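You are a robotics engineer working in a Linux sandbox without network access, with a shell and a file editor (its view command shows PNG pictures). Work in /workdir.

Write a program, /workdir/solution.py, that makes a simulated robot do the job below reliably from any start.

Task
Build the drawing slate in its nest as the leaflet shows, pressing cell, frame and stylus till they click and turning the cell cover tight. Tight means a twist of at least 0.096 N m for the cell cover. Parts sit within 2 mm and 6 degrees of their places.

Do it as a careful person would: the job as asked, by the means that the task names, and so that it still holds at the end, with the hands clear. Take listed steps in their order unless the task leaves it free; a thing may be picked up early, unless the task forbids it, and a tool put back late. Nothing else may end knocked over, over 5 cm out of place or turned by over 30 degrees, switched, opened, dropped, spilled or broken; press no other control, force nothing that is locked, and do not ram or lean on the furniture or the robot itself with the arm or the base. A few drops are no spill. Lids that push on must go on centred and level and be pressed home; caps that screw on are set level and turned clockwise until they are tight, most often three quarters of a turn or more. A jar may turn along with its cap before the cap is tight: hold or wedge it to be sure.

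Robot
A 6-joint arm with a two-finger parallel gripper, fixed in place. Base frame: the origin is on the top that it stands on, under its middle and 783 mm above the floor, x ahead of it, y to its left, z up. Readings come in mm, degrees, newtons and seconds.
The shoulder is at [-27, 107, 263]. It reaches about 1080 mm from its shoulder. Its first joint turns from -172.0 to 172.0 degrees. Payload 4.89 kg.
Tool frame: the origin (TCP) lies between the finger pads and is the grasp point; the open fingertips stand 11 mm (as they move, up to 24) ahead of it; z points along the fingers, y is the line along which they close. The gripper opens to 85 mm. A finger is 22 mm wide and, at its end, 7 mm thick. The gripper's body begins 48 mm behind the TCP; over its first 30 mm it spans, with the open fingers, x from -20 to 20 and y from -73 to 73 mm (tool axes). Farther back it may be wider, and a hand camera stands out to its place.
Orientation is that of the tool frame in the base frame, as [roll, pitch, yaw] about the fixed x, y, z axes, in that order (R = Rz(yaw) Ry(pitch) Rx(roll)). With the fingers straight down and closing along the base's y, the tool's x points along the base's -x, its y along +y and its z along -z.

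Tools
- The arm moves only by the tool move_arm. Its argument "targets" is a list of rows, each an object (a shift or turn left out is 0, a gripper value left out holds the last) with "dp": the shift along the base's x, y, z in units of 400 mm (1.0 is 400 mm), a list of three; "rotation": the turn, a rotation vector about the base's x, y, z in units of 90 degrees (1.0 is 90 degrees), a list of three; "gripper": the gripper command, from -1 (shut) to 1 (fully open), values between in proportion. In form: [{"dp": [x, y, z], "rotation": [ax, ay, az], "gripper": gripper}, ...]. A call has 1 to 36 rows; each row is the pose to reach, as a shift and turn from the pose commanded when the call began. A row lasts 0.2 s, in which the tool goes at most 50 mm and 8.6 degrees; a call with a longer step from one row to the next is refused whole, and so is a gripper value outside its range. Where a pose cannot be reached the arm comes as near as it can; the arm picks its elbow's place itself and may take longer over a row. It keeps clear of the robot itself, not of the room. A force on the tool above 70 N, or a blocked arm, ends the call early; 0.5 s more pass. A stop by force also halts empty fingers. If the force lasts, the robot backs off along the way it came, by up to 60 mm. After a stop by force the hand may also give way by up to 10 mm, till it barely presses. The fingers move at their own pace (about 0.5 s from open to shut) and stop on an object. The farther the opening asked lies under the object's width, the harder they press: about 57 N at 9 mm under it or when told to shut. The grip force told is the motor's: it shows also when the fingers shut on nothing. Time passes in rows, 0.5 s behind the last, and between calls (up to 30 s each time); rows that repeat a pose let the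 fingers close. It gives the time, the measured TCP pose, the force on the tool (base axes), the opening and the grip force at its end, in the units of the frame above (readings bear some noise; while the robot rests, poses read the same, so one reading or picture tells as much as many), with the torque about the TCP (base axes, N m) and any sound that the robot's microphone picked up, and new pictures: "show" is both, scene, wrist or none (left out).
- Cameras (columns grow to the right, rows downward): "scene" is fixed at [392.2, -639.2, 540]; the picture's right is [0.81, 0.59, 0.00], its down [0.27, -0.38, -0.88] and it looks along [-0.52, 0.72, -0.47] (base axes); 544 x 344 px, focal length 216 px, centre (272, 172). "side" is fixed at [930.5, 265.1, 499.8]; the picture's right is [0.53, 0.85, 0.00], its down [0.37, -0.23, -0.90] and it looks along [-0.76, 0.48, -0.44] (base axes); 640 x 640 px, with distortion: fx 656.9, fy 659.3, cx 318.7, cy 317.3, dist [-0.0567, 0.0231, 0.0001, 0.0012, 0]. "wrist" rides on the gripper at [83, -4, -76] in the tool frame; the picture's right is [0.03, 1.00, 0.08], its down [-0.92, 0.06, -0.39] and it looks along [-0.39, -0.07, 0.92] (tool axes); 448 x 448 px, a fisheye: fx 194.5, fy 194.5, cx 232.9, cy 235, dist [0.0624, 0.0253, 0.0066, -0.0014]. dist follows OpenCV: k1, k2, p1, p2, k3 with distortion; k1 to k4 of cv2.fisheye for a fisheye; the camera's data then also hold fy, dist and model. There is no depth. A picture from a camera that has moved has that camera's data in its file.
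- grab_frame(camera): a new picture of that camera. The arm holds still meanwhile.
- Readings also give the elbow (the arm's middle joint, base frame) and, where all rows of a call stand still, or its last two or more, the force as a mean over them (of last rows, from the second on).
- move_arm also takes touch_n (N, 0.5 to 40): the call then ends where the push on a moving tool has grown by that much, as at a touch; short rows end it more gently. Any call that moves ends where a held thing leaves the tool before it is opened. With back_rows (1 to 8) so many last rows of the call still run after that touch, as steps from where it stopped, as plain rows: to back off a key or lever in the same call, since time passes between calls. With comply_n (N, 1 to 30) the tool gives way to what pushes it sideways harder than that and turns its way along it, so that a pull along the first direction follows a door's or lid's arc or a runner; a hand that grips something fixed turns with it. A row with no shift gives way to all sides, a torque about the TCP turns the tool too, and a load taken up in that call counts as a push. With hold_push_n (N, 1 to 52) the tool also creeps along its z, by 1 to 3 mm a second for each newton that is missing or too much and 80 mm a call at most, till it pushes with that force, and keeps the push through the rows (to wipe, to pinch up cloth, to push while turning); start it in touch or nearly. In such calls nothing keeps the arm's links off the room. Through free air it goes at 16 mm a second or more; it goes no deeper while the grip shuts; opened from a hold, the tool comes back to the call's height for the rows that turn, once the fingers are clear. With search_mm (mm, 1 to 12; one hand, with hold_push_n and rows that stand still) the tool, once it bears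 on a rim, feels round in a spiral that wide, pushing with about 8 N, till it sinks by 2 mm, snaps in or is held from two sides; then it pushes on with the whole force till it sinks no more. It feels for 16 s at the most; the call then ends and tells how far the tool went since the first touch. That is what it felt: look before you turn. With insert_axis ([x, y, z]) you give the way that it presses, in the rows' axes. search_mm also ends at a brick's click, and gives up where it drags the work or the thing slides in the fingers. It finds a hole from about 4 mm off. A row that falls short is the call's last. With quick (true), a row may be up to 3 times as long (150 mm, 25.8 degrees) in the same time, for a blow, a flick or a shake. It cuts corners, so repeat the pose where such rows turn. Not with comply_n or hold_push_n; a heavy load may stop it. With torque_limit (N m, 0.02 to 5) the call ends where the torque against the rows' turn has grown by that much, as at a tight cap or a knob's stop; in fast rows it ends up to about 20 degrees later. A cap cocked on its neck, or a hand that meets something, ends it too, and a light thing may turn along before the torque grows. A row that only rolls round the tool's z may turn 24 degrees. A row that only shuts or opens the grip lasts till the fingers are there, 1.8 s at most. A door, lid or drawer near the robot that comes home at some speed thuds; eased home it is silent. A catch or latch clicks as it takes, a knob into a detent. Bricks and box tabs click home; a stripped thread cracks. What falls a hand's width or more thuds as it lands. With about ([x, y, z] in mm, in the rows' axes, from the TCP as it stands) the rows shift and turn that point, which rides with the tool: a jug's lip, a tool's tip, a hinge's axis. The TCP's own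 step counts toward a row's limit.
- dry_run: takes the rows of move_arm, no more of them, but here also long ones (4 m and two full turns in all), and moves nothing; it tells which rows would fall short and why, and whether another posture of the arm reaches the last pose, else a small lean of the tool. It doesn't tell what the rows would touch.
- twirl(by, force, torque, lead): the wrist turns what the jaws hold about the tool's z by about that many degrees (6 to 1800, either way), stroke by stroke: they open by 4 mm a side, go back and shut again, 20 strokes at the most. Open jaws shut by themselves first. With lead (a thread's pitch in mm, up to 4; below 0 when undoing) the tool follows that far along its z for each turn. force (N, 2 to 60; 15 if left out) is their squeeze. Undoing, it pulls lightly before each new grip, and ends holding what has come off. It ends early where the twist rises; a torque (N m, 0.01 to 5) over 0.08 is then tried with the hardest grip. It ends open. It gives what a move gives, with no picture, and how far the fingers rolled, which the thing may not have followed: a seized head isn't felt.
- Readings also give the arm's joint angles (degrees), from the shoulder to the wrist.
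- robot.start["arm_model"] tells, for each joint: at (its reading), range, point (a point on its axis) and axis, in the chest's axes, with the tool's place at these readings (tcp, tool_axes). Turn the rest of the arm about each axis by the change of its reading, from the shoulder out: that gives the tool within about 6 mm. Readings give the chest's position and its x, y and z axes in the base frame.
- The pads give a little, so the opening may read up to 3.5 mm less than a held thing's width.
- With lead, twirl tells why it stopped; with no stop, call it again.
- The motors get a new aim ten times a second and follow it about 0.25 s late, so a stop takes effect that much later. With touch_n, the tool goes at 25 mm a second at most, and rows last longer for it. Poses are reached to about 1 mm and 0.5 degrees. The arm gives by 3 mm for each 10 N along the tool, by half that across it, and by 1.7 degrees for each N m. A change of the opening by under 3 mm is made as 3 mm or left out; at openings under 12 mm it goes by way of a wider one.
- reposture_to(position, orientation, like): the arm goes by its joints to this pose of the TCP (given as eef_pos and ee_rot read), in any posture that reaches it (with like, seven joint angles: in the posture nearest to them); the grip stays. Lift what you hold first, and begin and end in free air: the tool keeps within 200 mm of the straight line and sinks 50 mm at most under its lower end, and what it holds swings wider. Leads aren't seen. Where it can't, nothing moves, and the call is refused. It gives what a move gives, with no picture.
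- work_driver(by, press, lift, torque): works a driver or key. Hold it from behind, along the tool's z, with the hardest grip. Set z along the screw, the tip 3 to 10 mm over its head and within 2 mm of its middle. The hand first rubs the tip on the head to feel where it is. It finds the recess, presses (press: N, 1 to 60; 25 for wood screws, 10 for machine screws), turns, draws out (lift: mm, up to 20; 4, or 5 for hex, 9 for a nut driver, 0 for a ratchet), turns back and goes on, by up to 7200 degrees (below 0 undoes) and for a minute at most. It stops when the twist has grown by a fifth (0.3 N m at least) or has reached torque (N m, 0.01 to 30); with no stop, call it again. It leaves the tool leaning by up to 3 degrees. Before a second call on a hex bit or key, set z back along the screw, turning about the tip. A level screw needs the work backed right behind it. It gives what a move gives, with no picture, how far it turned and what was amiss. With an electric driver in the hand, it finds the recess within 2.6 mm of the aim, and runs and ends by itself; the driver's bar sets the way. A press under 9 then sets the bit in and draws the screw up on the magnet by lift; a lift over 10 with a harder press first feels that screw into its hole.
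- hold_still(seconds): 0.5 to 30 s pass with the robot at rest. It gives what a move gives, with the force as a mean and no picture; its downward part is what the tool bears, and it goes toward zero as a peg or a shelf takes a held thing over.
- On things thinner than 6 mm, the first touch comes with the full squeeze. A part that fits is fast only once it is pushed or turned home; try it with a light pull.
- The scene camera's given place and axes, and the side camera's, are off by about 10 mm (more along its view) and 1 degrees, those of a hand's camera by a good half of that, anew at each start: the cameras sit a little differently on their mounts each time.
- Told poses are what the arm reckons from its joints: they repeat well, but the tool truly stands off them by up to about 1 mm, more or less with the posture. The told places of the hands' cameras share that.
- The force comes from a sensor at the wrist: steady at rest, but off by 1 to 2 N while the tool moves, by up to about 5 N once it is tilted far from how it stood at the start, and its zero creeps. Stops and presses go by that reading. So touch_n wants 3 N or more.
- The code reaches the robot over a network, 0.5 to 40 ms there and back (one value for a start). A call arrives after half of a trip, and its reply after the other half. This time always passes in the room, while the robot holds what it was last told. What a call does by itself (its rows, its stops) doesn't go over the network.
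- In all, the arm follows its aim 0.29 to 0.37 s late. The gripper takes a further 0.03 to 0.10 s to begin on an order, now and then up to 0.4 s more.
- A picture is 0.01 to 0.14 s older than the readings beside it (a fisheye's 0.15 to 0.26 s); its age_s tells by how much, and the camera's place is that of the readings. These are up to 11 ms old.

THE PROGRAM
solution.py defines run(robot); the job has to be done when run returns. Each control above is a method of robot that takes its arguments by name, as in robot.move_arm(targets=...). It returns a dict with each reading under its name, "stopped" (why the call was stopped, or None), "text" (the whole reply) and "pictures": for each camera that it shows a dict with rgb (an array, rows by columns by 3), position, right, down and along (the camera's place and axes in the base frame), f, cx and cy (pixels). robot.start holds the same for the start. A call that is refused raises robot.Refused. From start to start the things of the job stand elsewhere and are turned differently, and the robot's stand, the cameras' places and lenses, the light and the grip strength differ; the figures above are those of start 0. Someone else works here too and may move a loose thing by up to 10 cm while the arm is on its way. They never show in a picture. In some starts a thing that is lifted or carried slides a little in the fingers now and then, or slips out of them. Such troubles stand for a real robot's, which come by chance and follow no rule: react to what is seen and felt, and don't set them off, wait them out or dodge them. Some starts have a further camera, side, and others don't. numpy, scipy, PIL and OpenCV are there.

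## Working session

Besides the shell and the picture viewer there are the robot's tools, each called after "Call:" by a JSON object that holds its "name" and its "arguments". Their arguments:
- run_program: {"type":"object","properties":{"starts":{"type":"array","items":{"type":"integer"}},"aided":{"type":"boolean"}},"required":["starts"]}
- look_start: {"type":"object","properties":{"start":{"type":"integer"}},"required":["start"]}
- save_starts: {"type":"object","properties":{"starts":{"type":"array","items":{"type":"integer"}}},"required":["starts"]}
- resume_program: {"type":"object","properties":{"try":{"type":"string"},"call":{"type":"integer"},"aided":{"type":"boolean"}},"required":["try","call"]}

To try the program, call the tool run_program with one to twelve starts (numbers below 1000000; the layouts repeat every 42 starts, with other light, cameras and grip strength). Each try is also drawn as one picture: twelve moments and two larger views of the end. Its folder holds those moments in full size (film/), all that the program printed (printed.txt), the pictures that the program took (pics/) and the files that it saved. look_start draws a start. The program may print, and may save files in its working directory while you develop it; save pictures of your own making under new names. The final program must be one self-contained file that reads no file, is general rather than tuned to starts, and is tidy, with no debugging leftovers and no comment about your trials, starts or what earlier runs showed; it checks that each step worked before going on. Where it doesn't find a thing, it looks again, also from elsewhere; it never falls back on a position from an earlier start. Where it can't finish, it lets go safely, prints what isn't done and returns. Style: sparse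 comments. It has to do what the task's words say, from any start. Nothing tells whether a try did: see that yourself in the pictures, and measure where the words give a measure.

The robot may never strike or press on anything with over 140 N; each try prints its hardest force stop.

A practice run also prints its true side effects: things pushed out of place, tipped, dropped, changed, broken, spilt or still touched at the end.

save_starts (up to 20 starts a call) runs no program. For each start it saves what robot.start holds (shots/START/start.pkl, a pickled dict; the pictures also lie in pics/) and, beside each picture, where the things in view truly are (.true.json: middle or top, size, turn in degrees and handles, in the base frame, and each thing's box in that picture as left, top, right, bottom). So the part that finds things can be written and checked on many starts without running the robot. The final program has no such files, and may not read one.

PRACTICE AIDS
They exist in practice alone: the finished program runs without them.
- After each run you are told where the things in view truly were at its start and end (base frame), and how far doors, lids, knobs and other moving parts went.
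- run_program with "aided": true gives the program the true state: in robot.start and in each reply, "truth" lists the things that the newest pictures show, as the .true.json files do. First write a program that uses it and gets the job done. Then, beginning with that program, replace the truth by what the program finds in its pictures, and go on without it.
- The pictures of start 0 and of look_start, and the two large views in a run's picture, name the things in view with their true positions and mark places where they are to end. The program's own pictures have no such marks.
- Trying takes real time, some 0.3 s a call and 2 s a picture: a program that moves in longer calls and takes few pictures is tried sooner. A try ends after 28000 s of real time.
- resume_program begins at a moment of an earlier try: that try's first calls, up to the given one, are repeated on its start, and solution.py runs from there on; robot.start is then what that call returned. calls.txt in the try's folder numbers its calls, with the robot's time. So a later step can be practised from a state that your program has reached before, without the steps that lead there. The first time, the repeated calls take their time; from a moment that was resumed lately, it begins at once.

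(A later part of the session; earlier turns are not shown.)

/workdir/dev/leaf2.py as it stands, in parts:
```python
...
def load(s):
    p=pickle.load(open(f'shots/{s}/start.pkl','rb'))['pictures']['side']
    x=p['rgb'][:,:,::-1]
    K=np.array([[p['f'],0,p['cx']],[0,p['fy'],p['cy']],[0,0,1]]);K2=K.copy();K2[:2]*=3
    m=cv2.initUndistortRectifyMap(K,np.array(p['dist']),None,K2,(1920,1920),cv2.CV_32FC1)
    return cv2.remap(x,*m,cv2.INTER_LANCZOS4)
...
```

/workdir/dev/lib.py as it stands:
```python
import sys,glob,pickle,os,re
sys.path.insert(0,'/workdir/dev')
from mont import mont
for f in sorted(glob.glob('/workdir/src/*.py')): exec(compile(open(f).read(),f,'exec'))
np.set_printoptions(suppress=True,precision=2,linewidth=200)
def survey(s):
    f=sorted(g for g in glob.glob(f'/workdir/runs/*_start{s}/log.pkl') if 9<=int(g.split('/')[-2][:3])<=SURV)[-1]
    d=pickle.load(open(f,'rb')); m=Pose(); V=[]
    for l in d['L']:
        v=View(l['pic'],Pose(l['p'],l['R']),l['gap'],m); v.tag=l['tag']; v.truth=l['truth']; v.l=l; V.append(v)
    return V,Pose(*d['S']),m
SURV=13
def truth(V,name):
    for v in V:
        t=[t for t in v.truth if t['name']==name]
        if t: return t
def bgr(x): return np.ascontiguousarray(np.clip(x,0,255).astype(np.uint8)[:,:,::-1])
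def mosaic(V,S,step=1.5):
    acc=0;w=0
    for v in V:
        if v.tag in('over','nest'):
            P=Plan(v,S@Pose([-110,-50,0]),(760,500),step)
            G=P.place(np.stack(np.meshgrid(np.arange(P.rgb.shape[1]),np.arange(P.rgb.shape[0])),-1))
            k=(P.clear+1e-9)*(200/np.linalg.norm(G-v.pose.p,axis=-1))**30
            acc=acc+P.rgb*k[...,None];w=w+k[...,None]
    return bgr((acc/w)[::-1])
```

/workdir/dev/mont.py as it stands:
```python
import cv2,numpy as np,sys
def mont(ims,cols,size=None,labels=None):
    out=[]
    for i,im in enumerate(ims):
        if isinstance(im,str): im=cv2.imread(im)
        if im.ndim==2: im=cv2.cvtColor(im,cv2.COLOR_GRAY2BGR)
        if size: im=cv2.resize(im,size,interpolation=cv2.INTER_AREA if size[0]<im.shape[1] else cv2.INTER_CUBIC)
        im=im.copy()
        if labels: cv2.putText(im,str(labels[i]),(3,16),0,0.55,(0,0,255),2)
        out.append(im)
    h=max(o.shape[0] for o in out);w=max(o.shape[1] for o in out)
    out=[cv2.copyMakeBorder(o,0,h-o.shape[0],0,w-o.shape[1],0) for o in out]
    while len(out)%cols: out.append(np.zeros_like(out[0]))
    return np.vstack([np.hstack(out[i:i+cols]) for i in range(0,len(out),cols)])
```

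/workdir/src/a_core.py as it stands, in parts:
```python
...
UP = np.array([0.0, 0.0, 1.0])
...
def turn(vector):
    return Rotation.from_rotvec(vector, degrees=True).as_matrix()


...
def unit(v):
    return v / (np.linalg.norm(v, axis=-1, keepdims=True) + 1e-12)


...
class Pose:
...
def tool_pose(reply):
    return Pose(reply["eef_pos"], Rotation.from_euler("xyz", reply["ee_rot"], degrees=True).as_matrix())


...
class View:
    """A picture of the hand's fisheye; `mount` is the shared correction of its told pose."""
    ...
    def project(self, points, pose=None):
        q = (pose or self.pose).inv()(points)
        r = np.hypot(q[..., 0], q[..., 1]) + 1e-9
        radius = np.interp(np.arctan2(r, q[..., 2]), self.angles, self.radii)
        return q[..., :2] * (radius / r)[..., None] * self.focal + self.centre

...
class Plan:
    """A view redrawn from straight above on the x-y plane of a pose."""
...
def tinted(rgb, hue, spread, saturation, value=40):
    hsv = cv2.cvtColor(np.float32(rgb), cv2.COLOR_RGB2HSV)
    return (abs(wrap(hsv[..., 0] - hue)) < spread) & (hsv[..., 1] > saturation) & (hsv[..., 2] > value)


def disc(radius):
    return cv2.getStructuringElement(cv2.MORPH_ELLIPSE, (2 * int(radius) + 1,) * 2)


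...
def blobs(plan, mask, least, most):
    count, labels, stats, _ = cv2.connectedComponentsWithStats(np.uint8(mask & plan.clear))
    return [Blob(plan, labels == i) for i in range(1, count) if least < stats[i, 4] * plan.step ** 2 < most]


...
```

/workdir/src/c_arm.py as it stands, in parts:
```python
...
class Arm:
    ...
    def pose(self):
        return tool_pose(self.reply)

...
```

View /workdir/v/a.png

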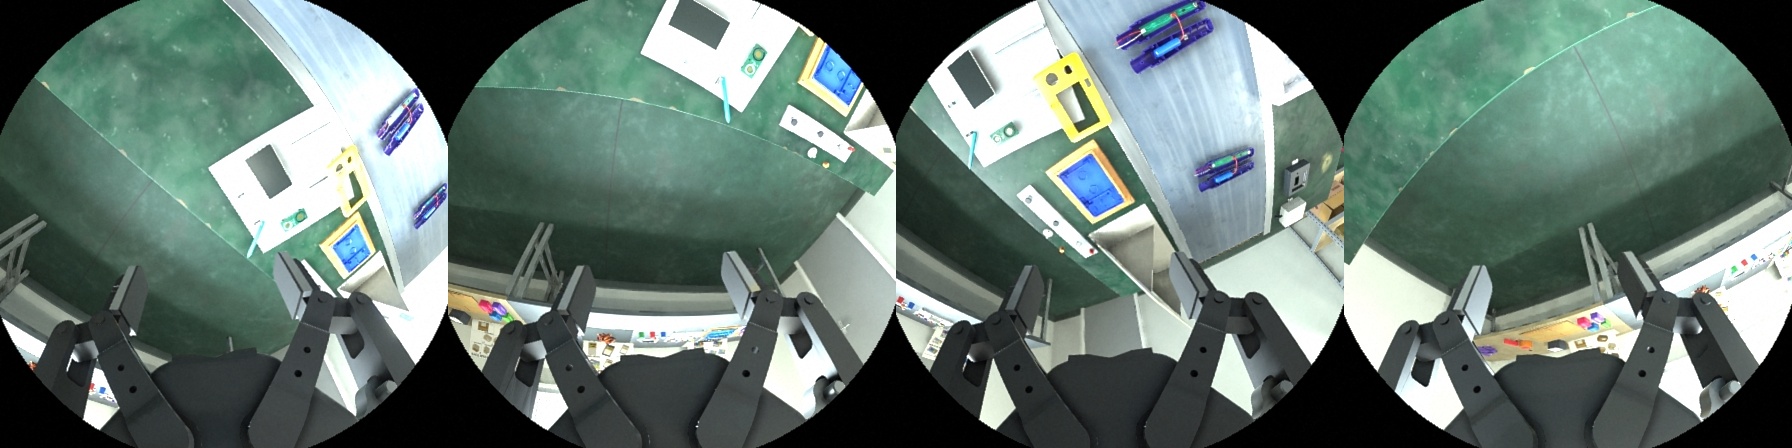

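```bash
cd /workdir && cat > /tmp/t.py <<'E'
import sys; sys.path.insert(0,'dev')
from lib import *
import json
j=json.load(open('runs/012_start28/pics/007_wrist.json')); print(j.keys())
j['rgb']=cv2.imread('runs/012_start28/pics/007_wrist.png')[:,:,::-1]
print({k:v for k,v in j.items() if k!='rgb'})
E
python /tmp/t.py
```

```text
dict_keys(['position', 'right', 'down', 'along', 'f', 'cx', 'cy', 'fy', 'dist', 'model', 'age_s'])
{'position': [482.4, 240.7, 383.9], 'right': [-0.1968, 0.9756, 0.0977], 'down': [0.7462, 0.0843, 0.6604], 'along': [0.6361, 0.2028, -0.7445], 'f': 190.2, 'cx': 221.4, 'cy': 224.3, 'fy': 190.2, 'dist': [0.0453, 0.032, 0.0096, -0.0018], 'model': 'fisheye', 'age_s': 0.224}
```

```bash
cd /workdir && cat > /tmp/t.py <<'E'
import sys; sys.path.insert(0,'dev')
from lib import *
import json
j=json.load(open('runs/012_start28/pics/007_wrist.json'))
j['rgb']=cv2.imread('runs/012_start28/pics/007_wrist.png')[:,:,::-1]
v=View(j,Pose([0,0,5000]),85,Pose()); v.clear[:]=1
plan = Plan(v, Pose([*v.pose.p[:2], 10]), 1400, 2.5)
blue = cv2.morphologyEx(np.uint8(tinted(plan.rgb, 218, 28, 0.42)), cv2.MORPH_CLOSE, disc(2)) > 0
orange = tinted(plan.rgb, 32, 24, 0.25)
for blob in blobs(plan, blue, 3000, 50000):
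    body = np.uint8(blob.mask)
    print(blob.p,blob.area,blob.length,blob.width,orange[cv2.dilate(body, disc(6)) > cv2.dilate(body, disc(2))].mean())
cv2.imwrite('v/a.png',np.hstack([bgr(plan.rgb),bgr(np.dstack([orange,orange*0,blue])*255)]))
E
python /tmp/t.py
```

```text
[701.99 264.29  10.  ] 12143.75 144.76022520285605 88.60686330100148 0.35656836461126007
[372.68 342.35  10.  ] 8462.5 167.831645967068 82.69648273822426 0.002127659574468085
[600.55 582.21  10.  ] 6081.25 167.00023742404122 60.93645417495525 0.0012690355329949238
```

View /workdir/v/a.png

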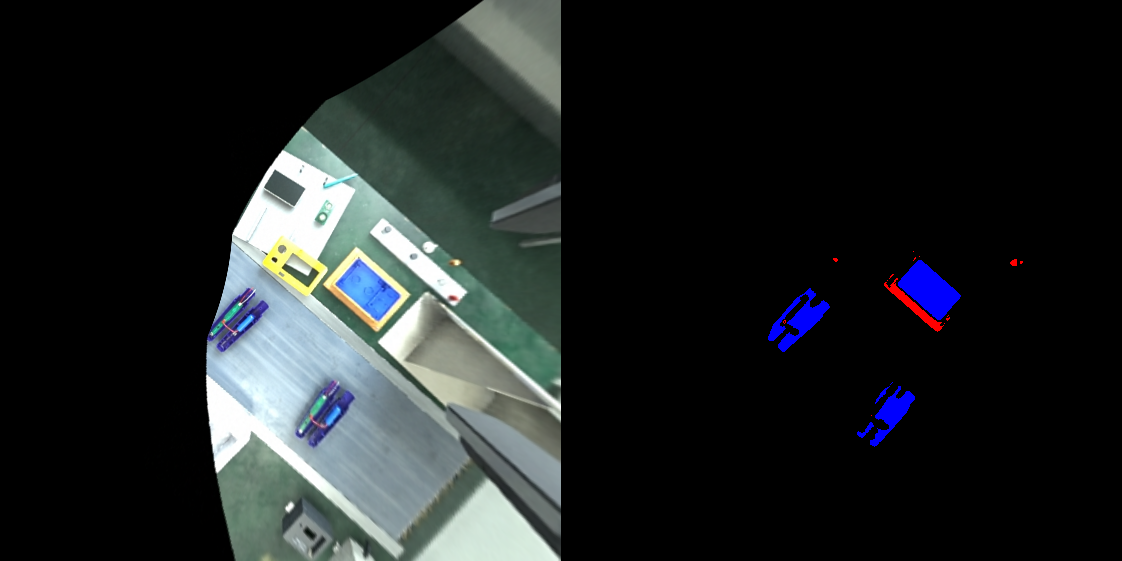

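```bash
cd /workdir && python - <<'E'
import re
s=open('src/a_core.py').read()
s=s.replace("orange = tinted(plan.rgb, 32, 24, 0.25)","orange = tinted(plan.rgb, 38, 32, 0.2)")
open('src/a_core.py','w').write(s)
E
cat dev/base0.py dev/cam0.py; cat src/a_core.py src/c_arm.py dev/survey.py > solution.py; python -c "
import numpy as np; print(np.load('dev/x0.npy'))"; python -c "
import pickle; d=pickle.load(open('runs/006_start0/log.pkl','rb')); print(type(d), d[0].keys() if isinstance(d,list) else d.keys())"
```

```text
import numpy as np, cv2, pickle, json, time
from scipy.spatial.transform import Rotation as Rot

def rpy(a): return Rot.from_euler('xyz', a, degrees=True).as_matrix()
def down(yaw):
    return Rot.from_euler('z', yaw, degrees=True).as_matrix() @ np.diag([-1., 1, -1])

class Arm:
    def __init__(s, robot):
        s.r = robot; s.last = robot.start
        s.p = np.array(s.last['eef_pos'], float); s.R = rpy(s.last['ee_rot']); s.g = 1.0
        s.log=[]
    def rows(s, path, step=45., ang=8.):
        out = []; p0, R0 = s.p, s.R; p, R = p0, R0
        for q, Q in path:
            q = np.array(q, float)
            rv = Rot.from_matrix(Q @ R.T).as_rotvec()
            n = max(1, int(np.ceil(max(np.linalg.norm(q - p) / step, np.degrees(np.linalg.norm(rv)) / ang))))
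            for i in range(1, n + 1):
                out.append((p + (q - p) * i / n, Rot.from_rotvec(rv * i / n).as_matrix() @ R))
            p, R = q, Q
        return out
    def go(s, p=None, R=None, g=None, step=45., ang=8., hold=0, **kw):
        p = s.p if p is None else np.array(p, float); R = s.R if R is None else R
        rows = s.rows([(p, R)], step, ang)
        rows += [rows[-1]] * hold
        while rows:
            part, rows = rows[:36], rows[36:]
            t = [dict(dp=list((q - s.p) / 400), rotation=list(Rot.from_matrix(Q @ s.R.T).as_rotvec(degrees=True) / 90)) for q, Q in part]
            if g is not None:
                for x in t: x['gripper'] = g
            k = dict(kw)
            if rows: k.pop('show', None)
            s.last = s.r.move_arm(targets=t, **k)
            s.p, s.R = part[-1]
            if s.last['stopped']:
                pass
                s.p = np.array(s.last['eef_pos'], float); s.R = rpy(s.last['ee_rot'])
                break
        return s.last
    def shot(s,tag=''):
        r=s.r.grab_frame(camera='wrist')
        s.log.append(dict(tag=tag,pic=r['pictures']['wrist'],p=s.last['eef_pos'],rot=s.last['ee_rot'],gap=s.last['finger_gap'],truth=r.get('truth'),cmd=(s.p,s.R),r={k:v for k,v in r.items() if k!='pictures'}))
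        return r
import numpy as np, cv2
class Cam:
    def __init__(s,pic):
        s.pic=pic; s.rgb=pic['rgb']; s.c=np.array(pic['position'],float)
        A=np.array([pic['right'],pic['down'],pic['along']],float).T
        u,_,v=np.linalg.svd(A); s.A=u@v
        s.f=np.array([pic['f'],pic.get('fy',pic['f'])]); s.pp=np.array([pic['cx'],pic['cy']]); s.k=np.array(pic.get('dist',[0]*5),float); s.fish=pic.get('model')=='fisheye'
    def proj(s,P):
        Q=(np.asarray(P,float)-s.c)@s.A
        if s.fish:
            r=np.hypot(Q[...,0],Q[...,1])+1e-12; t=np.arctan2(r,Q[...,2]); t2=t*t; k=s.k
            d=t*(1+t2*(k[0]+t2*(k[1]+t2*(k[2]+t2*k[3]))))
            return Q[...,:2]*(d/r)[...,None]*s.f+s.pp
        x=Q[...,:2]/Q[...,2:]; r2=(x*x).sum(-1,keepdims=True)
        return x*(1+s.k[0]*r2+s.k[1]*r2*r2)*s.f+s.pp
    def ray(s,uv):
        x=(np.asarray(uv,float)-s.pp)/s.f
        if s.fish:
            d=np.linalg.norm(x,axis=-1)+1e-12; t=d.copy(); k=s.k
            for _ in range(20):
                t2=t*t; t=d/(1+t2*(k[0]+t2*(k[1]+t2*(k[2]+t2*k[3]))))
            v=np.concatenate([x*(np.sin(t)/d)[...,None],np.cos(t)[...,None]],-1)
        else:
            y=x.copy()
            for _ in range(10):
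                r2=(y*y).sum(-1,keepdims=True); y=x/(1+s.k[0]*r2+s.k[1]*r2*r2)
            v=np.concatenate([y,np.ones_like(y[...,:1])],-1); v/=np.linalg.norm(v,axis=-1,keepdims=True)
        return v@s.A.T
    def onz(s,uv,z):
        r=s.ray(uv); return s.c+r*((z-s.c[2])/r[...,2])[...,None]
    def ortho(s,o,ex,ey,w,h,res):
        X,Y=np.meshgrid((np.arange(int(w/res))+.5)*res-w/2,h/2-(np.arange(int(h/res))+.5)*res)
        P=np.array(o,float)+X[...,None]*np.array(ex)+Y[...,None]*np.array(ey)
        uv=s.proj(P).astype(np.float32)
        return cv2.remap(s.rgb,uv[...,0],uv[...,1],cv2.INTER_CUBIC)
    def aim(s,P,size,n=400):
        d=np.array(P,float)-s.c; d/=np.linalg.norm(d); ex=np.cross(s.A[:,1],d); ex/=np.linalg.norm(ex); ey=np.cross(ex,d)
        return s.ortho(P,ex,ey,size,size,size/n)
[ 1.36066375 -1.73640368  5.19949591  0.08377189  0.15659498  0.11206241]
<class 'list'> dict_keys(['tag', 'pic', 'p', 'rot', 'gap', 'truth', 'cmd', 'r'])
```

Call:
{"name": "run_program", "arguments": {"starts": [28,30,31,32,33,34,35], "aided": true}}

```text
start 28: the program ran to its end; ended at 114 s after 62 calls; force stops 0; side effects: none; picture: runs/013_start28/film.png
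truly, at the start (base frame, mm): round magnet middle [752.0, 112.0, 7.0], turned -139.0 degrees; round magnet middle [819.0, 181.0, 7.0], turned 40.0 degrees; slate circuit board middle [593.0, 67.0, 8.0], turned 31.0 degrees; erase key middle [931.0, 197.0, -2.0], turned 11.0 degrees; lock slider middle [920.0, 288.0, 6.0], turned 65.0 degrees; screen panel middle [489.0, 7.0, 7.0], turned 32.0 degrees; coin cell middle [891.0, 247.0, 6.0], turned -115.0 degrees; slate frame middle [515.0, 205.0, 6.0], turned -144.0 degrees; cell cover middle [866.0, 156.0, -2.0], turned 171.0 degrees; stylus middle [634.0, -16.0, 1.0], turned 160.0 degrees; slate parts board middle [513.0, 63.0, 0.0], turned 29.0 degrees
truly, at the end (base frame, mm): round magnet middle [752.0, 112.0, 7.0], turned -139.0 degrees; round magnet middle [819.0, 181.0, 7.0], turned 40.0 degrees; slate circuit board middle [593.0, 67.0, 8.0], turned 31.0 degrees; erase key middle [931.0, 197.0, -2.0], turned 11.0 degrees; lock slider middle [920.0, 288.0, 6.0], turned 65.0 degrees; screen panel middle [489.0, 7.0, 7.0], turned 32.0 degrees; coin cell middle [891.0, 247.0, 6.0], turned -115.0 degrees; slate frame middle [515.0, 205.0, 6.0], turned -144.0 degrees; cell cover middle [866.0, 156.0, -2.0], turned 171.0 degrees; stylus middle [634.0, -16.0, 1.0], turned 160.0 degrees; slate parts board middle [513.0, 63.0, 0.0], turned 29.0 degrees; slate back middle [702.0, 266.0, 6.0], turned 42.0 degrees; battery middle [387.0, 351.0, 2.0], turned -134.0 degrees; toy handle number two middle [379.0, 360.0, -2.0], turned -134.0 degrees; front shell middle [350.0, 326.0, 2.0], turned 44.0 degrees; battery lead middle [348.0, 362.0, 8.0]

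start 30: the program ran to its end; ended at 119 s after 59 calls; force stops 0; side effects: none; picture: runs/013_start30/film.png
truly, at the start (base frame, mm): round magnet middle [820.0, -61.0, 12.0], turned 1.0 degrees; round magnet middle [1011.0, -55.0, 12.0], turned -13.0 degrees; slate circuit board middle [644.0, 20.0, 11.0], turned 1.0 degrees; erase key middle [961.0, -62.0, 8.0], turned -38.0 degrees; lock slider middle [884.0, 1.0, 4.0], turned -156.0 degrees; screen panel middle [535.0, 3.0, 11.0], turned 7.0 degrees; coin cell middle [912.0, -62.0, 11.0], turned 12.0 degrees; slate frame middle [672.0, 159.0, 6.0], turned 103.0 degrees; cell cover middle [942.0, -118.0, 2.0], turned -109.0 degrees; stylus middle [625.0, -123.0, 0.0], turned 168.0 degrees; slate parts board middle [573.0, 44.0, 4.0], turned 5.0 degrees; front shell middle [610.0, 338.0, 6.0], turned 5.0 degrees; battery middle [655.0, 334.0, 6.0], turned -173.0 degrees; toy handle number two middle [654.0, 346.0, 2.0], turned -173.0 degrees
truly, at the end (base frame, mm): round magnet middle [820.0, -61.0, 12.0], turned 1.0 degrees; round magnet middle [1011.0, -55.0, 12.0], turned -13.0 degrees; slate circuit board middle [644.0, 20.0, 11.0], turned 1.0 degrees; erase key middle [961.0, -62.0, 8.0], turned -38.0 degrees; lock slider middle [884.0, 1.0, 4.0], turned -156.0 degrees; screen panel middle [535.0, 3.0, 11.0], turned 7.0 degrees; coin cell middle [912.0, -62.0, 11.0], turned 12.0 degrees; slate frame middle [672.0, 159.0, 6.0], turned 103.0 degrees; cell cover middle [942.0, -118.0, 2.0], turned -109.0 degrees; stylus middle [625.0, -123.0, 0.0], turned 168.0 degrees; battery middle [655.0, 334.0, 6.0], turned -173.0 degrees; slate parts board middle [573.0, 44.0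, 4.0], turned 5.0 degrees; toy handle number two middle [654.0, 346.0, 2.0], turned -173.0 degrees; front shell middle [610.0, 338.0, 6.0], turned 5.0 degrees; slate back middle [848.0, 71.0, 10.0], turned 3.0 degrees; front shell middle [937.0, 391.0, 6.0], turned -4.0 degrees

start 31: the program ran to its end; ended at 111 s after 65 calls; force stops 0; side effects: none; picture: runs/013_start31/film.png
truly, at the start (base frame, mm): round magnet middle [863.0, 86.0, 10.0], turned -144.0 degrees; round magnet middle [791.0, 26.0, 10.0], turned 45.0 degrees; slate circuit board middle [568.0, -54.0, 10.0], turned -153.0 degrees; erase key middle [666.0, 10.0, 1.0], turned 171.0 degrees; lock slider middle [897.0, 113.0, 9.0], turned 18.0 degrees; screen panel middle [483.0, -121.0, 10.0], turned 45.0 degrees; coin cell middle [716.0, -38.0, 9.0], turned -129.0 degrees; slate frame middle [471.0, 5.0, 14.0], turned -142.0 degrees; cell cover middle [713.0, 53.0, 1.0], turned -49.0 degrees; stylus middle [810.0, -16.0, -1.0], turned 42.0 degrees; toy handle number two middle [356.0, 249.0, 1.0], turned -139.0 degrees; battery middle [364.0, 241.0, 4.0], turned -139.0 degrees; front shell middle [324.0, 219.0, 5.0], turned 39.0 degrees; foam tray middle [234.0, 580.0, 19.0], turned -148.0 degrees; front shell middle [565.0, 447.0, 5.0], turned 30.0 degrees; foam tray middle [6.0, 392.0, 19.0], turned -140.0 degrees
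truly, at the end (base frame, mm): round magnet middle [863.0, 86.0, 10.0], turned -144.0 degrees; round magnet middle [791.0, 26.0, 10.0], turned 45.0 degrees; slate circuit board middle [568.0, -54.0, 10.0], turned -153.0 degrees; erase key middle [666.0, 10.0, 1.0], turned 171.0 degrees; lock slider middle [897.0, 113.0, 9.0], turned 18.0 degrees; screen panel middle [483.0, -121.0, 10.0], turned 45.0 degrees; coin cell middle [716.0, -38.0, 9.0], turned -129.0 degrees; slate frame middle [471.0, 5.0, 14.0], turned -142.0 degrees; cell cover middle [713.0, 53.0, 1.0], turned -49.0 degrees; stylus middle [810.0, -16.0, -1.0], turned 42.0 degrees; slate parts board middle [495.0, -69.0, 3.0], turned 36.0 degrees; slate back middle [672.0, 132.0, 9.0], turned 37.0 degrees; battery middle [364.0, 241.0, 4.0], turned -139.0 degrees; front shell middle [324.0, 219.0, 5.0], turned 39.0 degrees; toy handle number two middle [356.0, 249.0, 1.0], turned -139.0 degrees; battery lead middle [326.0, 254.0, 11.0]
grasp_force: 0.0
joint angles: [50.9, -16.4, 0.0, 124.5, 119.2, 89.5, 2.8]
elbow: [-20.9, -89.0, 671.1]
out of reach, approached as far as the arm can: row 7 (row 7: the arm would meet the robot's body; short by 8.0 mm and 1.0 degrees)
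joints allow a turn about the tool's z of: [170.0, -170.0]
chest position: [-0.0, 0.1, 263.0]
chest axes: [[1.0, -0.0001, 0.0], [0.0001, 1.0, 0.0], [0.0, 0.0, 1.0]]
 85.2
grasp_force: 0.1
joint angles: [51.0, -16.4, 0.0, 124.6, 119.3, 89.7, 3.0]
elbow: [-20.9, -89.0, 671.1]
out of reach, approached as far as the arm can: row 2 (row 2: the arm would meet the robot's body; short by 44.0 mm and 5.0 degrees)
joints allow a turn about the tool's z of: [170.0, -170.0]
chest position: [-0.0, 0.1, 263.0]
chest axes: [[1.0, 0.0, 0.0], [0.0, 1.0, 0.0], [0.0, 0.0, 1.0]]

start 32: the program ran to its end; ended at 115 s after 59 calls; force stops 0; side effects: none; picture: runs/013_start32/film.png
truly, at the start (base frame, mm): round magnet middle [159.0, 689.0, 12.0], turned 96.0 degrees; round magnet middle [172.0, 785.0, 12.0], turned -103.0 degrees; slate circuit board middle [108.0, 575.0, 12.0], turned -97.0 degrees; erase key middle [34.0, 882.0, 3.0], turned 180.0 degrees; lock slider middle [207.0, 640.0, 5.0], turned -5.0 degrees; screen panel middle [106.0, 465.0, 12.0], turned -123.0 degrees; coin cell middle [171.0, 877.0, 11.0], turned -111.0 degrees; slate frame middle [-71.0, 491.0, 10.0], turned -81.0 degrees; cell cover middle [226.0, 913.0, 3.0], turned 21.0 degrees; stylus middle [8.0, 657.0, 1.0], turned 158.0 degrees; slate parts board middle [73.0, 505.0, 5.0], turned 89.0 degrees
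truly, at the end (base frame, mm): round magnet middle [159.0, 689.0, 12.0], turned 96.0 degrees; round magnet middle [172.0, 785.0, 12.0], turned -103.0 degrees; slate circuit board middle [108.0, 575.0, 12.0], turned -97.0 degrees; erase key middle [34.0, 882.0, 3.0], turned 180.0 degrees; lock slider middle [207.0, 640.0, 5.0], turned -5.0 degrees; screen panel middle [106.0, 465.0, 12.0], turned -123.0 degrees; coin cell middle [171.0, 877.0, 11.0], turned -111.0 degrees; slate frame middle [-71.0, 491.0, 10.0], turned -81.0 degrees; cell cover middle [226.0, 913.0, 3.0], turned 21.0 degrees; stylus middle [8.0, 657.0, 1.0], turned 158.0 degrees; slate parts board middle [73.0, 505.0, 5.0], turned 89.0 degrees; front shell middle [-269.0, 573.0, 7.0], turned 88.0 degrees; battery middle [-260.0, 618.0, 7.0], turned -90.0 degrees; toy handle number two middle [-272.0, 618.0, 3.0], turned -90.0 degrees; battery lead middle [-296.0, 598.0, 14.0]; slate back middle [24.0, 779.0, 11.0], turned 86.0 degrees
no view erase key top
no view erase key pre

start 33: the program ran to its end; ended at 103 s after 59 calls; force stops 0; side effects: none; picture: runs/013_start33/film.png
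truly, at the start (base frame, mm): round magnet middle [612.0, -396.0, 6.0], turned 163.0 degrees; round magnet middle [698.0, -447.0, 6.0], turned 167.0 degrees; slate circuit board middle [558.0, -242.0, 7.0], turned -20.0 degrees; erase key middle [653.0, -227.0, -3.0], turned -15.0 degrees; lock slider middle [699.0, -502.0, -1.0], turned -108.0 degrees; screen panel middle [457.0, -186.0, 7.0], turned -32.0 degrees; coin cell middle [786.0, -501.0, 5.0], turned -40.0 degrees; slate frame middle [565.0, -124.0, 10.0], turned 169.0 degrees; cell cover middle [697.0, -386.0, -2.0], turned 116.0 degrees; stylus middle [476.0, -297.0, 1.0], turned 99.0 degrees; slate parts board middle [515.0, -179.0, 0.0], turned -32.0 degrees
truly, at the end (base frame, mm): round magnet middle [612.0, -396.0, 6.0], turned 163.0 degrees; round magnet middle [698.0, -447.0, 6.0], turned 167.0 degrees; slate circuit board middle [558.0, -242.0, 7.0], turned -20.0 degrees; erase key middle [653.0, -227.0, -3.0], turned -15.0 degrees; lock slider middle [699.0, -502.0, -1.0], turned -108.0 degrees; screen panel middle [457.0, -186.0, 7.0], turned -32.0 degrees; coin cell middle [786.0, -501.0, 5.0], turned -40.0 degrees; slate frame middle [565.0, -124.0, 10.0], turned 169.0 degrees; cell cover middle [697.0, -386.0, -2.0], turned 116.0 degrees; stylus middle [476.0, -297.0, 1.0], turned 99.0 degrees; slate parts board middle [515.0, -179.0, 0.0], turned -32.0 degrees; front shell middle [701.0, 35.0, 1.0], turned -29.0 degrees; battery middle [736.0, 7.0, 1.0], turned 153.0 degrees; toy handle number two middle [741.0, 17.0, -3.0], turned 153.0 degrees; battery lead middle [734.0, 47.0, 8.0]; slate back middle [752.0, -320.0, 5.0], turned -31.0 degrees

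start 34: the program ran to its end; ended at 103 s after 57 calls; force stops 0; side effects: none; picture: runs/013_start34/film.png
truly, at the start (base frame, mm): round magnet middle [517.0, -534.0, 10.0], turned -46.0 degrees; round magnet middle [584.0, -596.0, 10.0], turned 137.0 degrees; slate circuit board middle [430.0, -347.0, 10.0], turned 138.0 degrees; erase key middle [675.0, -543.0, 0.0], turned -175.0 degrees; lock slider middle [520.0, -560.0, 9.0], turned 175.0 degrees; screen panel middle [345.0, -274.0, 10.0], turned 155.0 degrees; coin cell middle [658.0, -655.0, 9.0], turned 143.0 degrees; slate frame middle [426.0, -134.0, 7.0], turned -116.0 degrees; cell cover middle [542.0, -473.0, 1.0], turned -172.0 degrees; stylus middle [609.0, -231.0, -2.0], turned 150.0 degrees; slate parts board middle [404.0, -278.0, 3.0], turned -42.0 degrees; small parts board middle [605.0, -612.0, 1.0], turned -41.0 degrees
truly, at the end (base frame, mm): round magnet middle [517.0, -534.0, 10.0], turned -46.0 degrees; round magnet middle [584.0, -596.0, 10.0], turned 137.0 degrees; slate circuit board middle [430.0, -347.0, 10.0], turned 138.0 degrees; erase key middle [675.0, -543.0, 0.0], turned -175.0 degrees; lock slider middle [520.0, -560.0, 9.0], turned 175.0 degrees; screen panel middle [345.0, -274.0, 10.0], turned 155.0 degrees; coin cell middle [658.0, -655.0, 9.0], turned 143.0 degrees; slate frame middle [426.0, -134.0, 7.0], turned -116.0 degrees; cell cover middle [542.0, -473.0, 1.0], turned -172.0 degrees; stylus middle [609.0, -231.0, -2.0], turned 150.0 degrees; slate parts board middle [404.0, -278.0, 3.0], turned -42.0 degrees; front shell middle [676.0, -78.0, 4.0], turned -39.0 degrees; battery middle [705.0, -112.0, 4.0], turned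 143.0 degrees; battery lead middle [710.0, -72.0, 10.0]; toy handle number two middle [712.0, -103.0, 0.0], turned 143.0 degrees; slate back middle [664.0, -436.0, 8.0], turned -41.0 degrees
no view erase key pre

start 35: the program ran to its end; ended at 98 s after 57 calls; force stops 0; side effects: none; picture: runs/013_start35/film.png
truly, at the start (base frame, mm): round magnet middle [715.0, -573.0, 10.0], turned 143.0 degrees; round magnet middle [630.0, -516.0, 10.0], turned -35.0 degrees; slate circuit board middle [485.0, -311.0, 9.0], turned -41.0 degrees; erase key middle [750.0, -581.0, 6.0], turned -84.0 degrees; lock slider middle [621.0, -444.0, -3.0], turned 143.0 degrees; screen panel middle [385.0, -268.0, 9.0], turned 143.0 degrees; coin cell middle [550.0, -457.0, 9.0], turned -43.0 degrees; slate frame middle [406.0, -146.0, 10.0], turned -29.0 degrees; cell cover middle [535.0, -516.0, 0.0], turned -116.0 degrees; stylus middle [576.0, -304.0, -2.0], turned -128.0 degrees; slate parts board middle [442.0, -256.0, 2.0], turned -26.0 degrees
truly, at the end (base frame, mm): round magnet middle [715.0, -573.0, 10.0], turned 143.0 degrees; round magnet middle [630.0, -516.0, 10.0], turned -35.0 degrees; slate circuit board middle [485.0, -311.0, 9.0], turned -41.0 degrees; erase key middle [750.0, -581.0, 6.0], turned -84.0 degrees; lock slider middle [621.0, -444.0, -3.0], turned 143.0 degrees; screen panel middle [385.0, -268.0, 9.0], turned 143.0 degrees; coin cell middle [550.0, -457.0, 9.0], turned -43.0 degrees; slate frame middle [406.0, -146.0, 10.0], turned -29.0 degrees; cell cover middle [535.0, -516.0, 0.0], turned -116.0 degrees; stylus middle [576.0, -304.0, -2.0], turned -128.0 degrees; slate parts board middle [442.0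, -256.0, 2.0], turned -26.0 degrees; front shell middle [640.0, -26.0, 4.0], turned -32.0 degrees; battery middle [673.0, -57.0, 3.0], turned 150.0 degrees; toy handle number two middle [679.0, -47.0, 0.0], turned 150.0 degrees; battery lead middle [674.0, -16.0, 10.0]; slate back middle [667.0, -383.0, 7.0], turned -34.0 degrees
no view erase key pre
```

```bash
cd /workdir
cat >> dev/lib.py <<'E'
def close0():
    L=pickle.load(open('/workdir/runs/006_start0/log.pkl','rb')); x=np.load('/workdir/dev/x0.npy'); m=Pose(x[:3],turn(x[3:])); V=[]
    for l in L:
        v=View(l['pic'],tool_pose(dict(eef_pos=l['p'],ee_rot=l['rot'])),l['gap'],m); v.tag=l['tag']; v.truth=l['truth']; v.l=l; V.append(v)
    return V,m
class Zoom:
    """perspective crop aimed at a point"""
    def __init__(s,v,P,size,n=400,up=None):
        d=unit(np.array(P,float)-v.pose.p); ex=unit(np.cross(d,UP if up is None else up)); ey=np.cross(d,ex)
        s.v=v; s.P=np.array(P,float); s.R=np.array([ex,ey,d]).T; s.k=n/size; s.n=n
        g=(np.arange(n)-(n-1)/2)/s.k; X,Y=np.meshgrid(g,g)
        uv=v.project(s.P+X[...,None]*ex+Y[...,None]*ey).astype(np.float32)
        s.im=bgr(cv2.remap(v.rgb,uv,None,cv2.INTER_CUBIC))
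    def px(s,Q):
        q=(np.asarray(Q,float)-s.v.pose.p)@s.R; D=np.linalg.norm(s.P-s.v.pose.p)
        return q[...,:2]/q[...,2:]*D*s.k+(s.n-1)/2
    def dots(s,Q,c=(0,0,255),r=1):
        for p in s.px(Q).reshape(-1,2): cv2.circle(s.im,(int(p[0]*8),int(p[1]*8)),int(r*8),c,-1,cv2.LINE_AA,3)
        return s
E
cat > /tmp/t.py <<'E'
import sys; sys.path.insert(0,'dev')
from lib import *
sc=[]
for s in range(36):
    V,S,m=survey(s); v=[v for v in V if v.tag=='cal'][1]
    g=v.rgb.mean(2); 
    gx=cv2.Sobel(g,-1,1,0,ksize=1); g2=cv2.Sobel(cv2.GaussianBlur(g,(0,0),2),-1,1,0,ksize=1)
    k=abs(g2)>15
    noise=np.median(abs(g-cv2.blur(g,(3,3)))[v.clear>0])
    print(s,round(float(np.sqrt((gx[k]**2).mean()/(g2[k]**2).mean())),2),round(float(noise),2),round(v.focal[0]),round(float((v.rgb.min(2)>250).mean()),3),end=' | ')
E
python /tmp/t.py
```

```text
0 1.98 1.33 194 0.001 | 1 1.85 0.63 193 0.013 | 2 2.29 0.89 201 0.011 | 3 1.65 0.63 192 0.017 | 4 1.77 1.48 179 0.0 | 5 1.62 1.04 186 0.0 | 6 1.91 0.74 197 0.007 | 7 2.13 1.04 182 0.0 | 8 1.99 1.19 195 0.0 | 9 2.14 1.33 184 0.0 | 10 1.59 1.0 176 0.0 | 11 1.7 0.96 208 0.019 | 12 1.9 1.0 187 0.0 | 13 1.94 1.15 208 0.0 | 14 2.07 1.26 197 0.017 | 15 1.51 1.44 181 0.016 | 16 2.22 0.7 212 0.017 | 17 1.97 0.59 207 0.042 | 18 1.75 0.56 203 0.005 | 19 1.79 0.74 210 0.0 | 20 1.89 0.85 190 0.0 | 21 2.11 1.48 198 0.032 | 22 2.06 1.3 199 0.0 | 23 1.93 1.0 213 0.038 | 24 2.23 1.15 207 0.0 | 25 1.85 0.78 188 0.021 | 26 1.97 0.81 200 0.061 | 27 1.95 1.48 207 0.005 | 28 1.97 0.7 190 0.104 | 29 1.71 0.52 193 0.0 | 30 1.61 0.81 217 0.053 | 31 1.88 0.63 189 0.0 | 32 1.84 0.59 190 0.0 | 33 2.12 0.85 205 0.078 | 34 1.98 0.74 176 0.0 | 35 1.69 0.67 198 0.014 | 
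```

```bash
cd /workdir && cat > /tmp/t.py <<'E'
import sys; sys.path.insert(0,'dev')
from lib import *
V,S,m=survey(16); C=[v for v in V if v.tag=='cal']
print(truth(V,'slate back'))
ims=[cv2.resize(bgr(v.rgb),None,fx=1.3,fy=1.3,interpolation=cv2.INTER_CUBIC) for v in C]
P=Plan(C[0],S@Pose([0,0,2]),(200,130),0.115)
top=np.hstack(ims); b=bgr(P.rgb[::-1]); b=cv2.resize(b,(top.shape[1],int(b.shape[0]*top.shape[1]/b.shape[1])))
cv2.imwrite('v/a.png',np.vstack([top[:400],b]))
E
python /tmp/t.py
```

```text
[{'name': 'slate back', 'centre': [-3.0, 783.0, 13.0], 'size': [158.0, 97.0, 14.0], 'yaw': 88.0, 'tilt': 0, 'foot_top_z': [6.0, 19.0]}]
```

View /workdir/v/a.png

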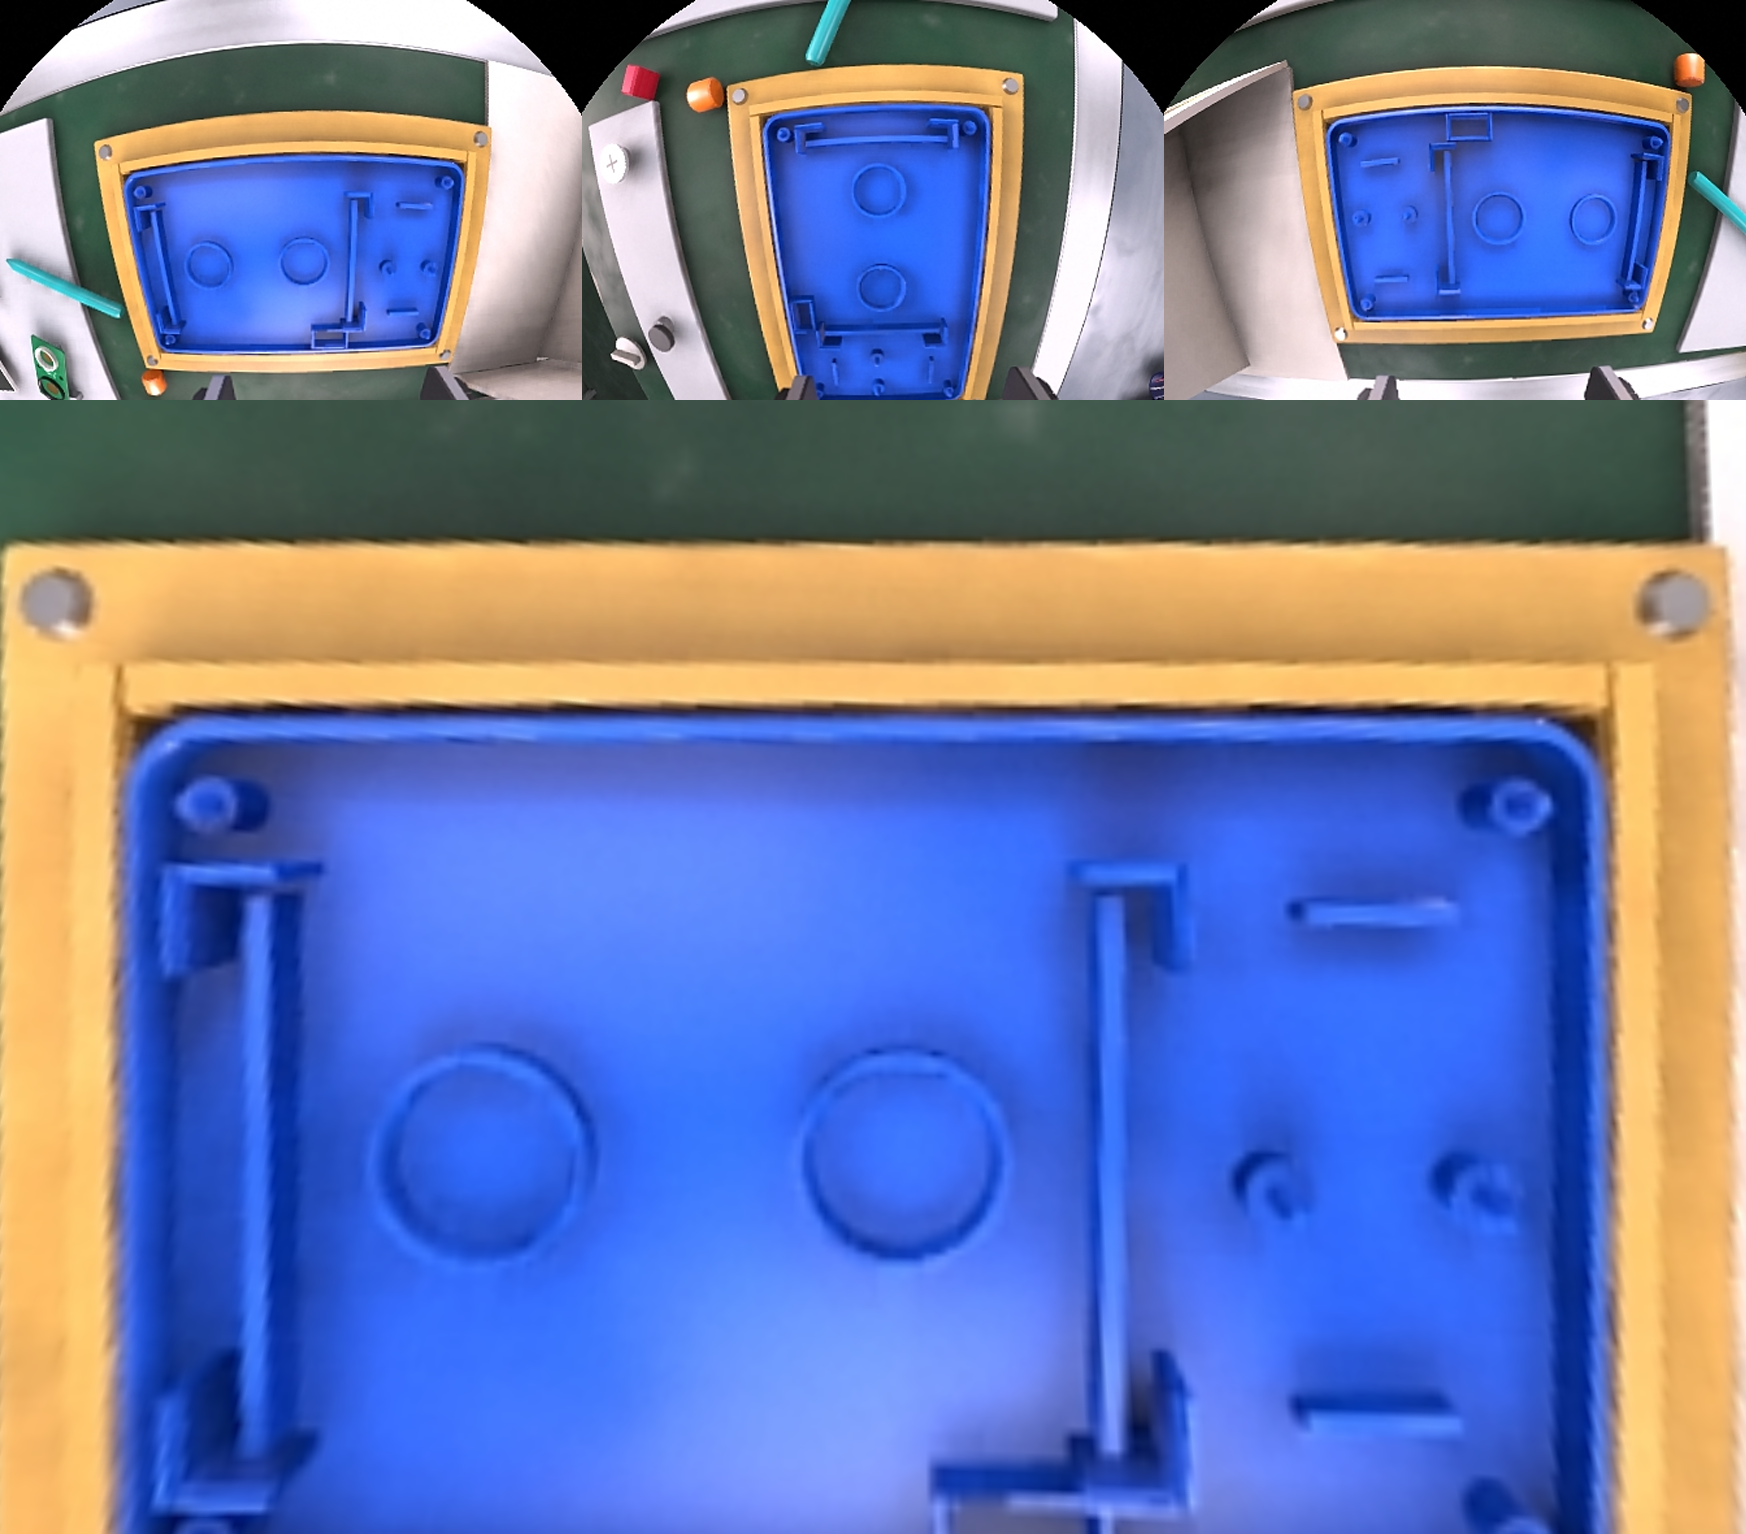

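```bash
cd /workdir && cat > /tmp/t.py <<'E'
import sys; sys.path.insert(0,'dev')
from lib import *
rows={n:[] for n in ['cell cover','coin cell']}
for s in range(36):
    V,S,m=survey(s)
    for n in rows:
        for tag in ('top','pre'):
            v=[v for v in V if v.tag==n+':'+tag]
            if not v: rows[n].append(np.zeros((104,104,3),np.uint8)); continue
            v=v[0]; t=truth([v],n) or truth(V,n)
            im=Zoom(v,t[0]['centre'],52 if n=='cell cover' else 44,104,up=v.tool.R[:,0]*-1).im
            if tag=='top': cv2.putText(im,str(s),(1,11),0,.4,(0,0,255),1)
            rows[n].append(im)
cv2.imwrite('v/a.png',mont(rows['cell cover']+rows['coin cell'],18))
E
python /tmp/t.py
```

```text
(no output)
```

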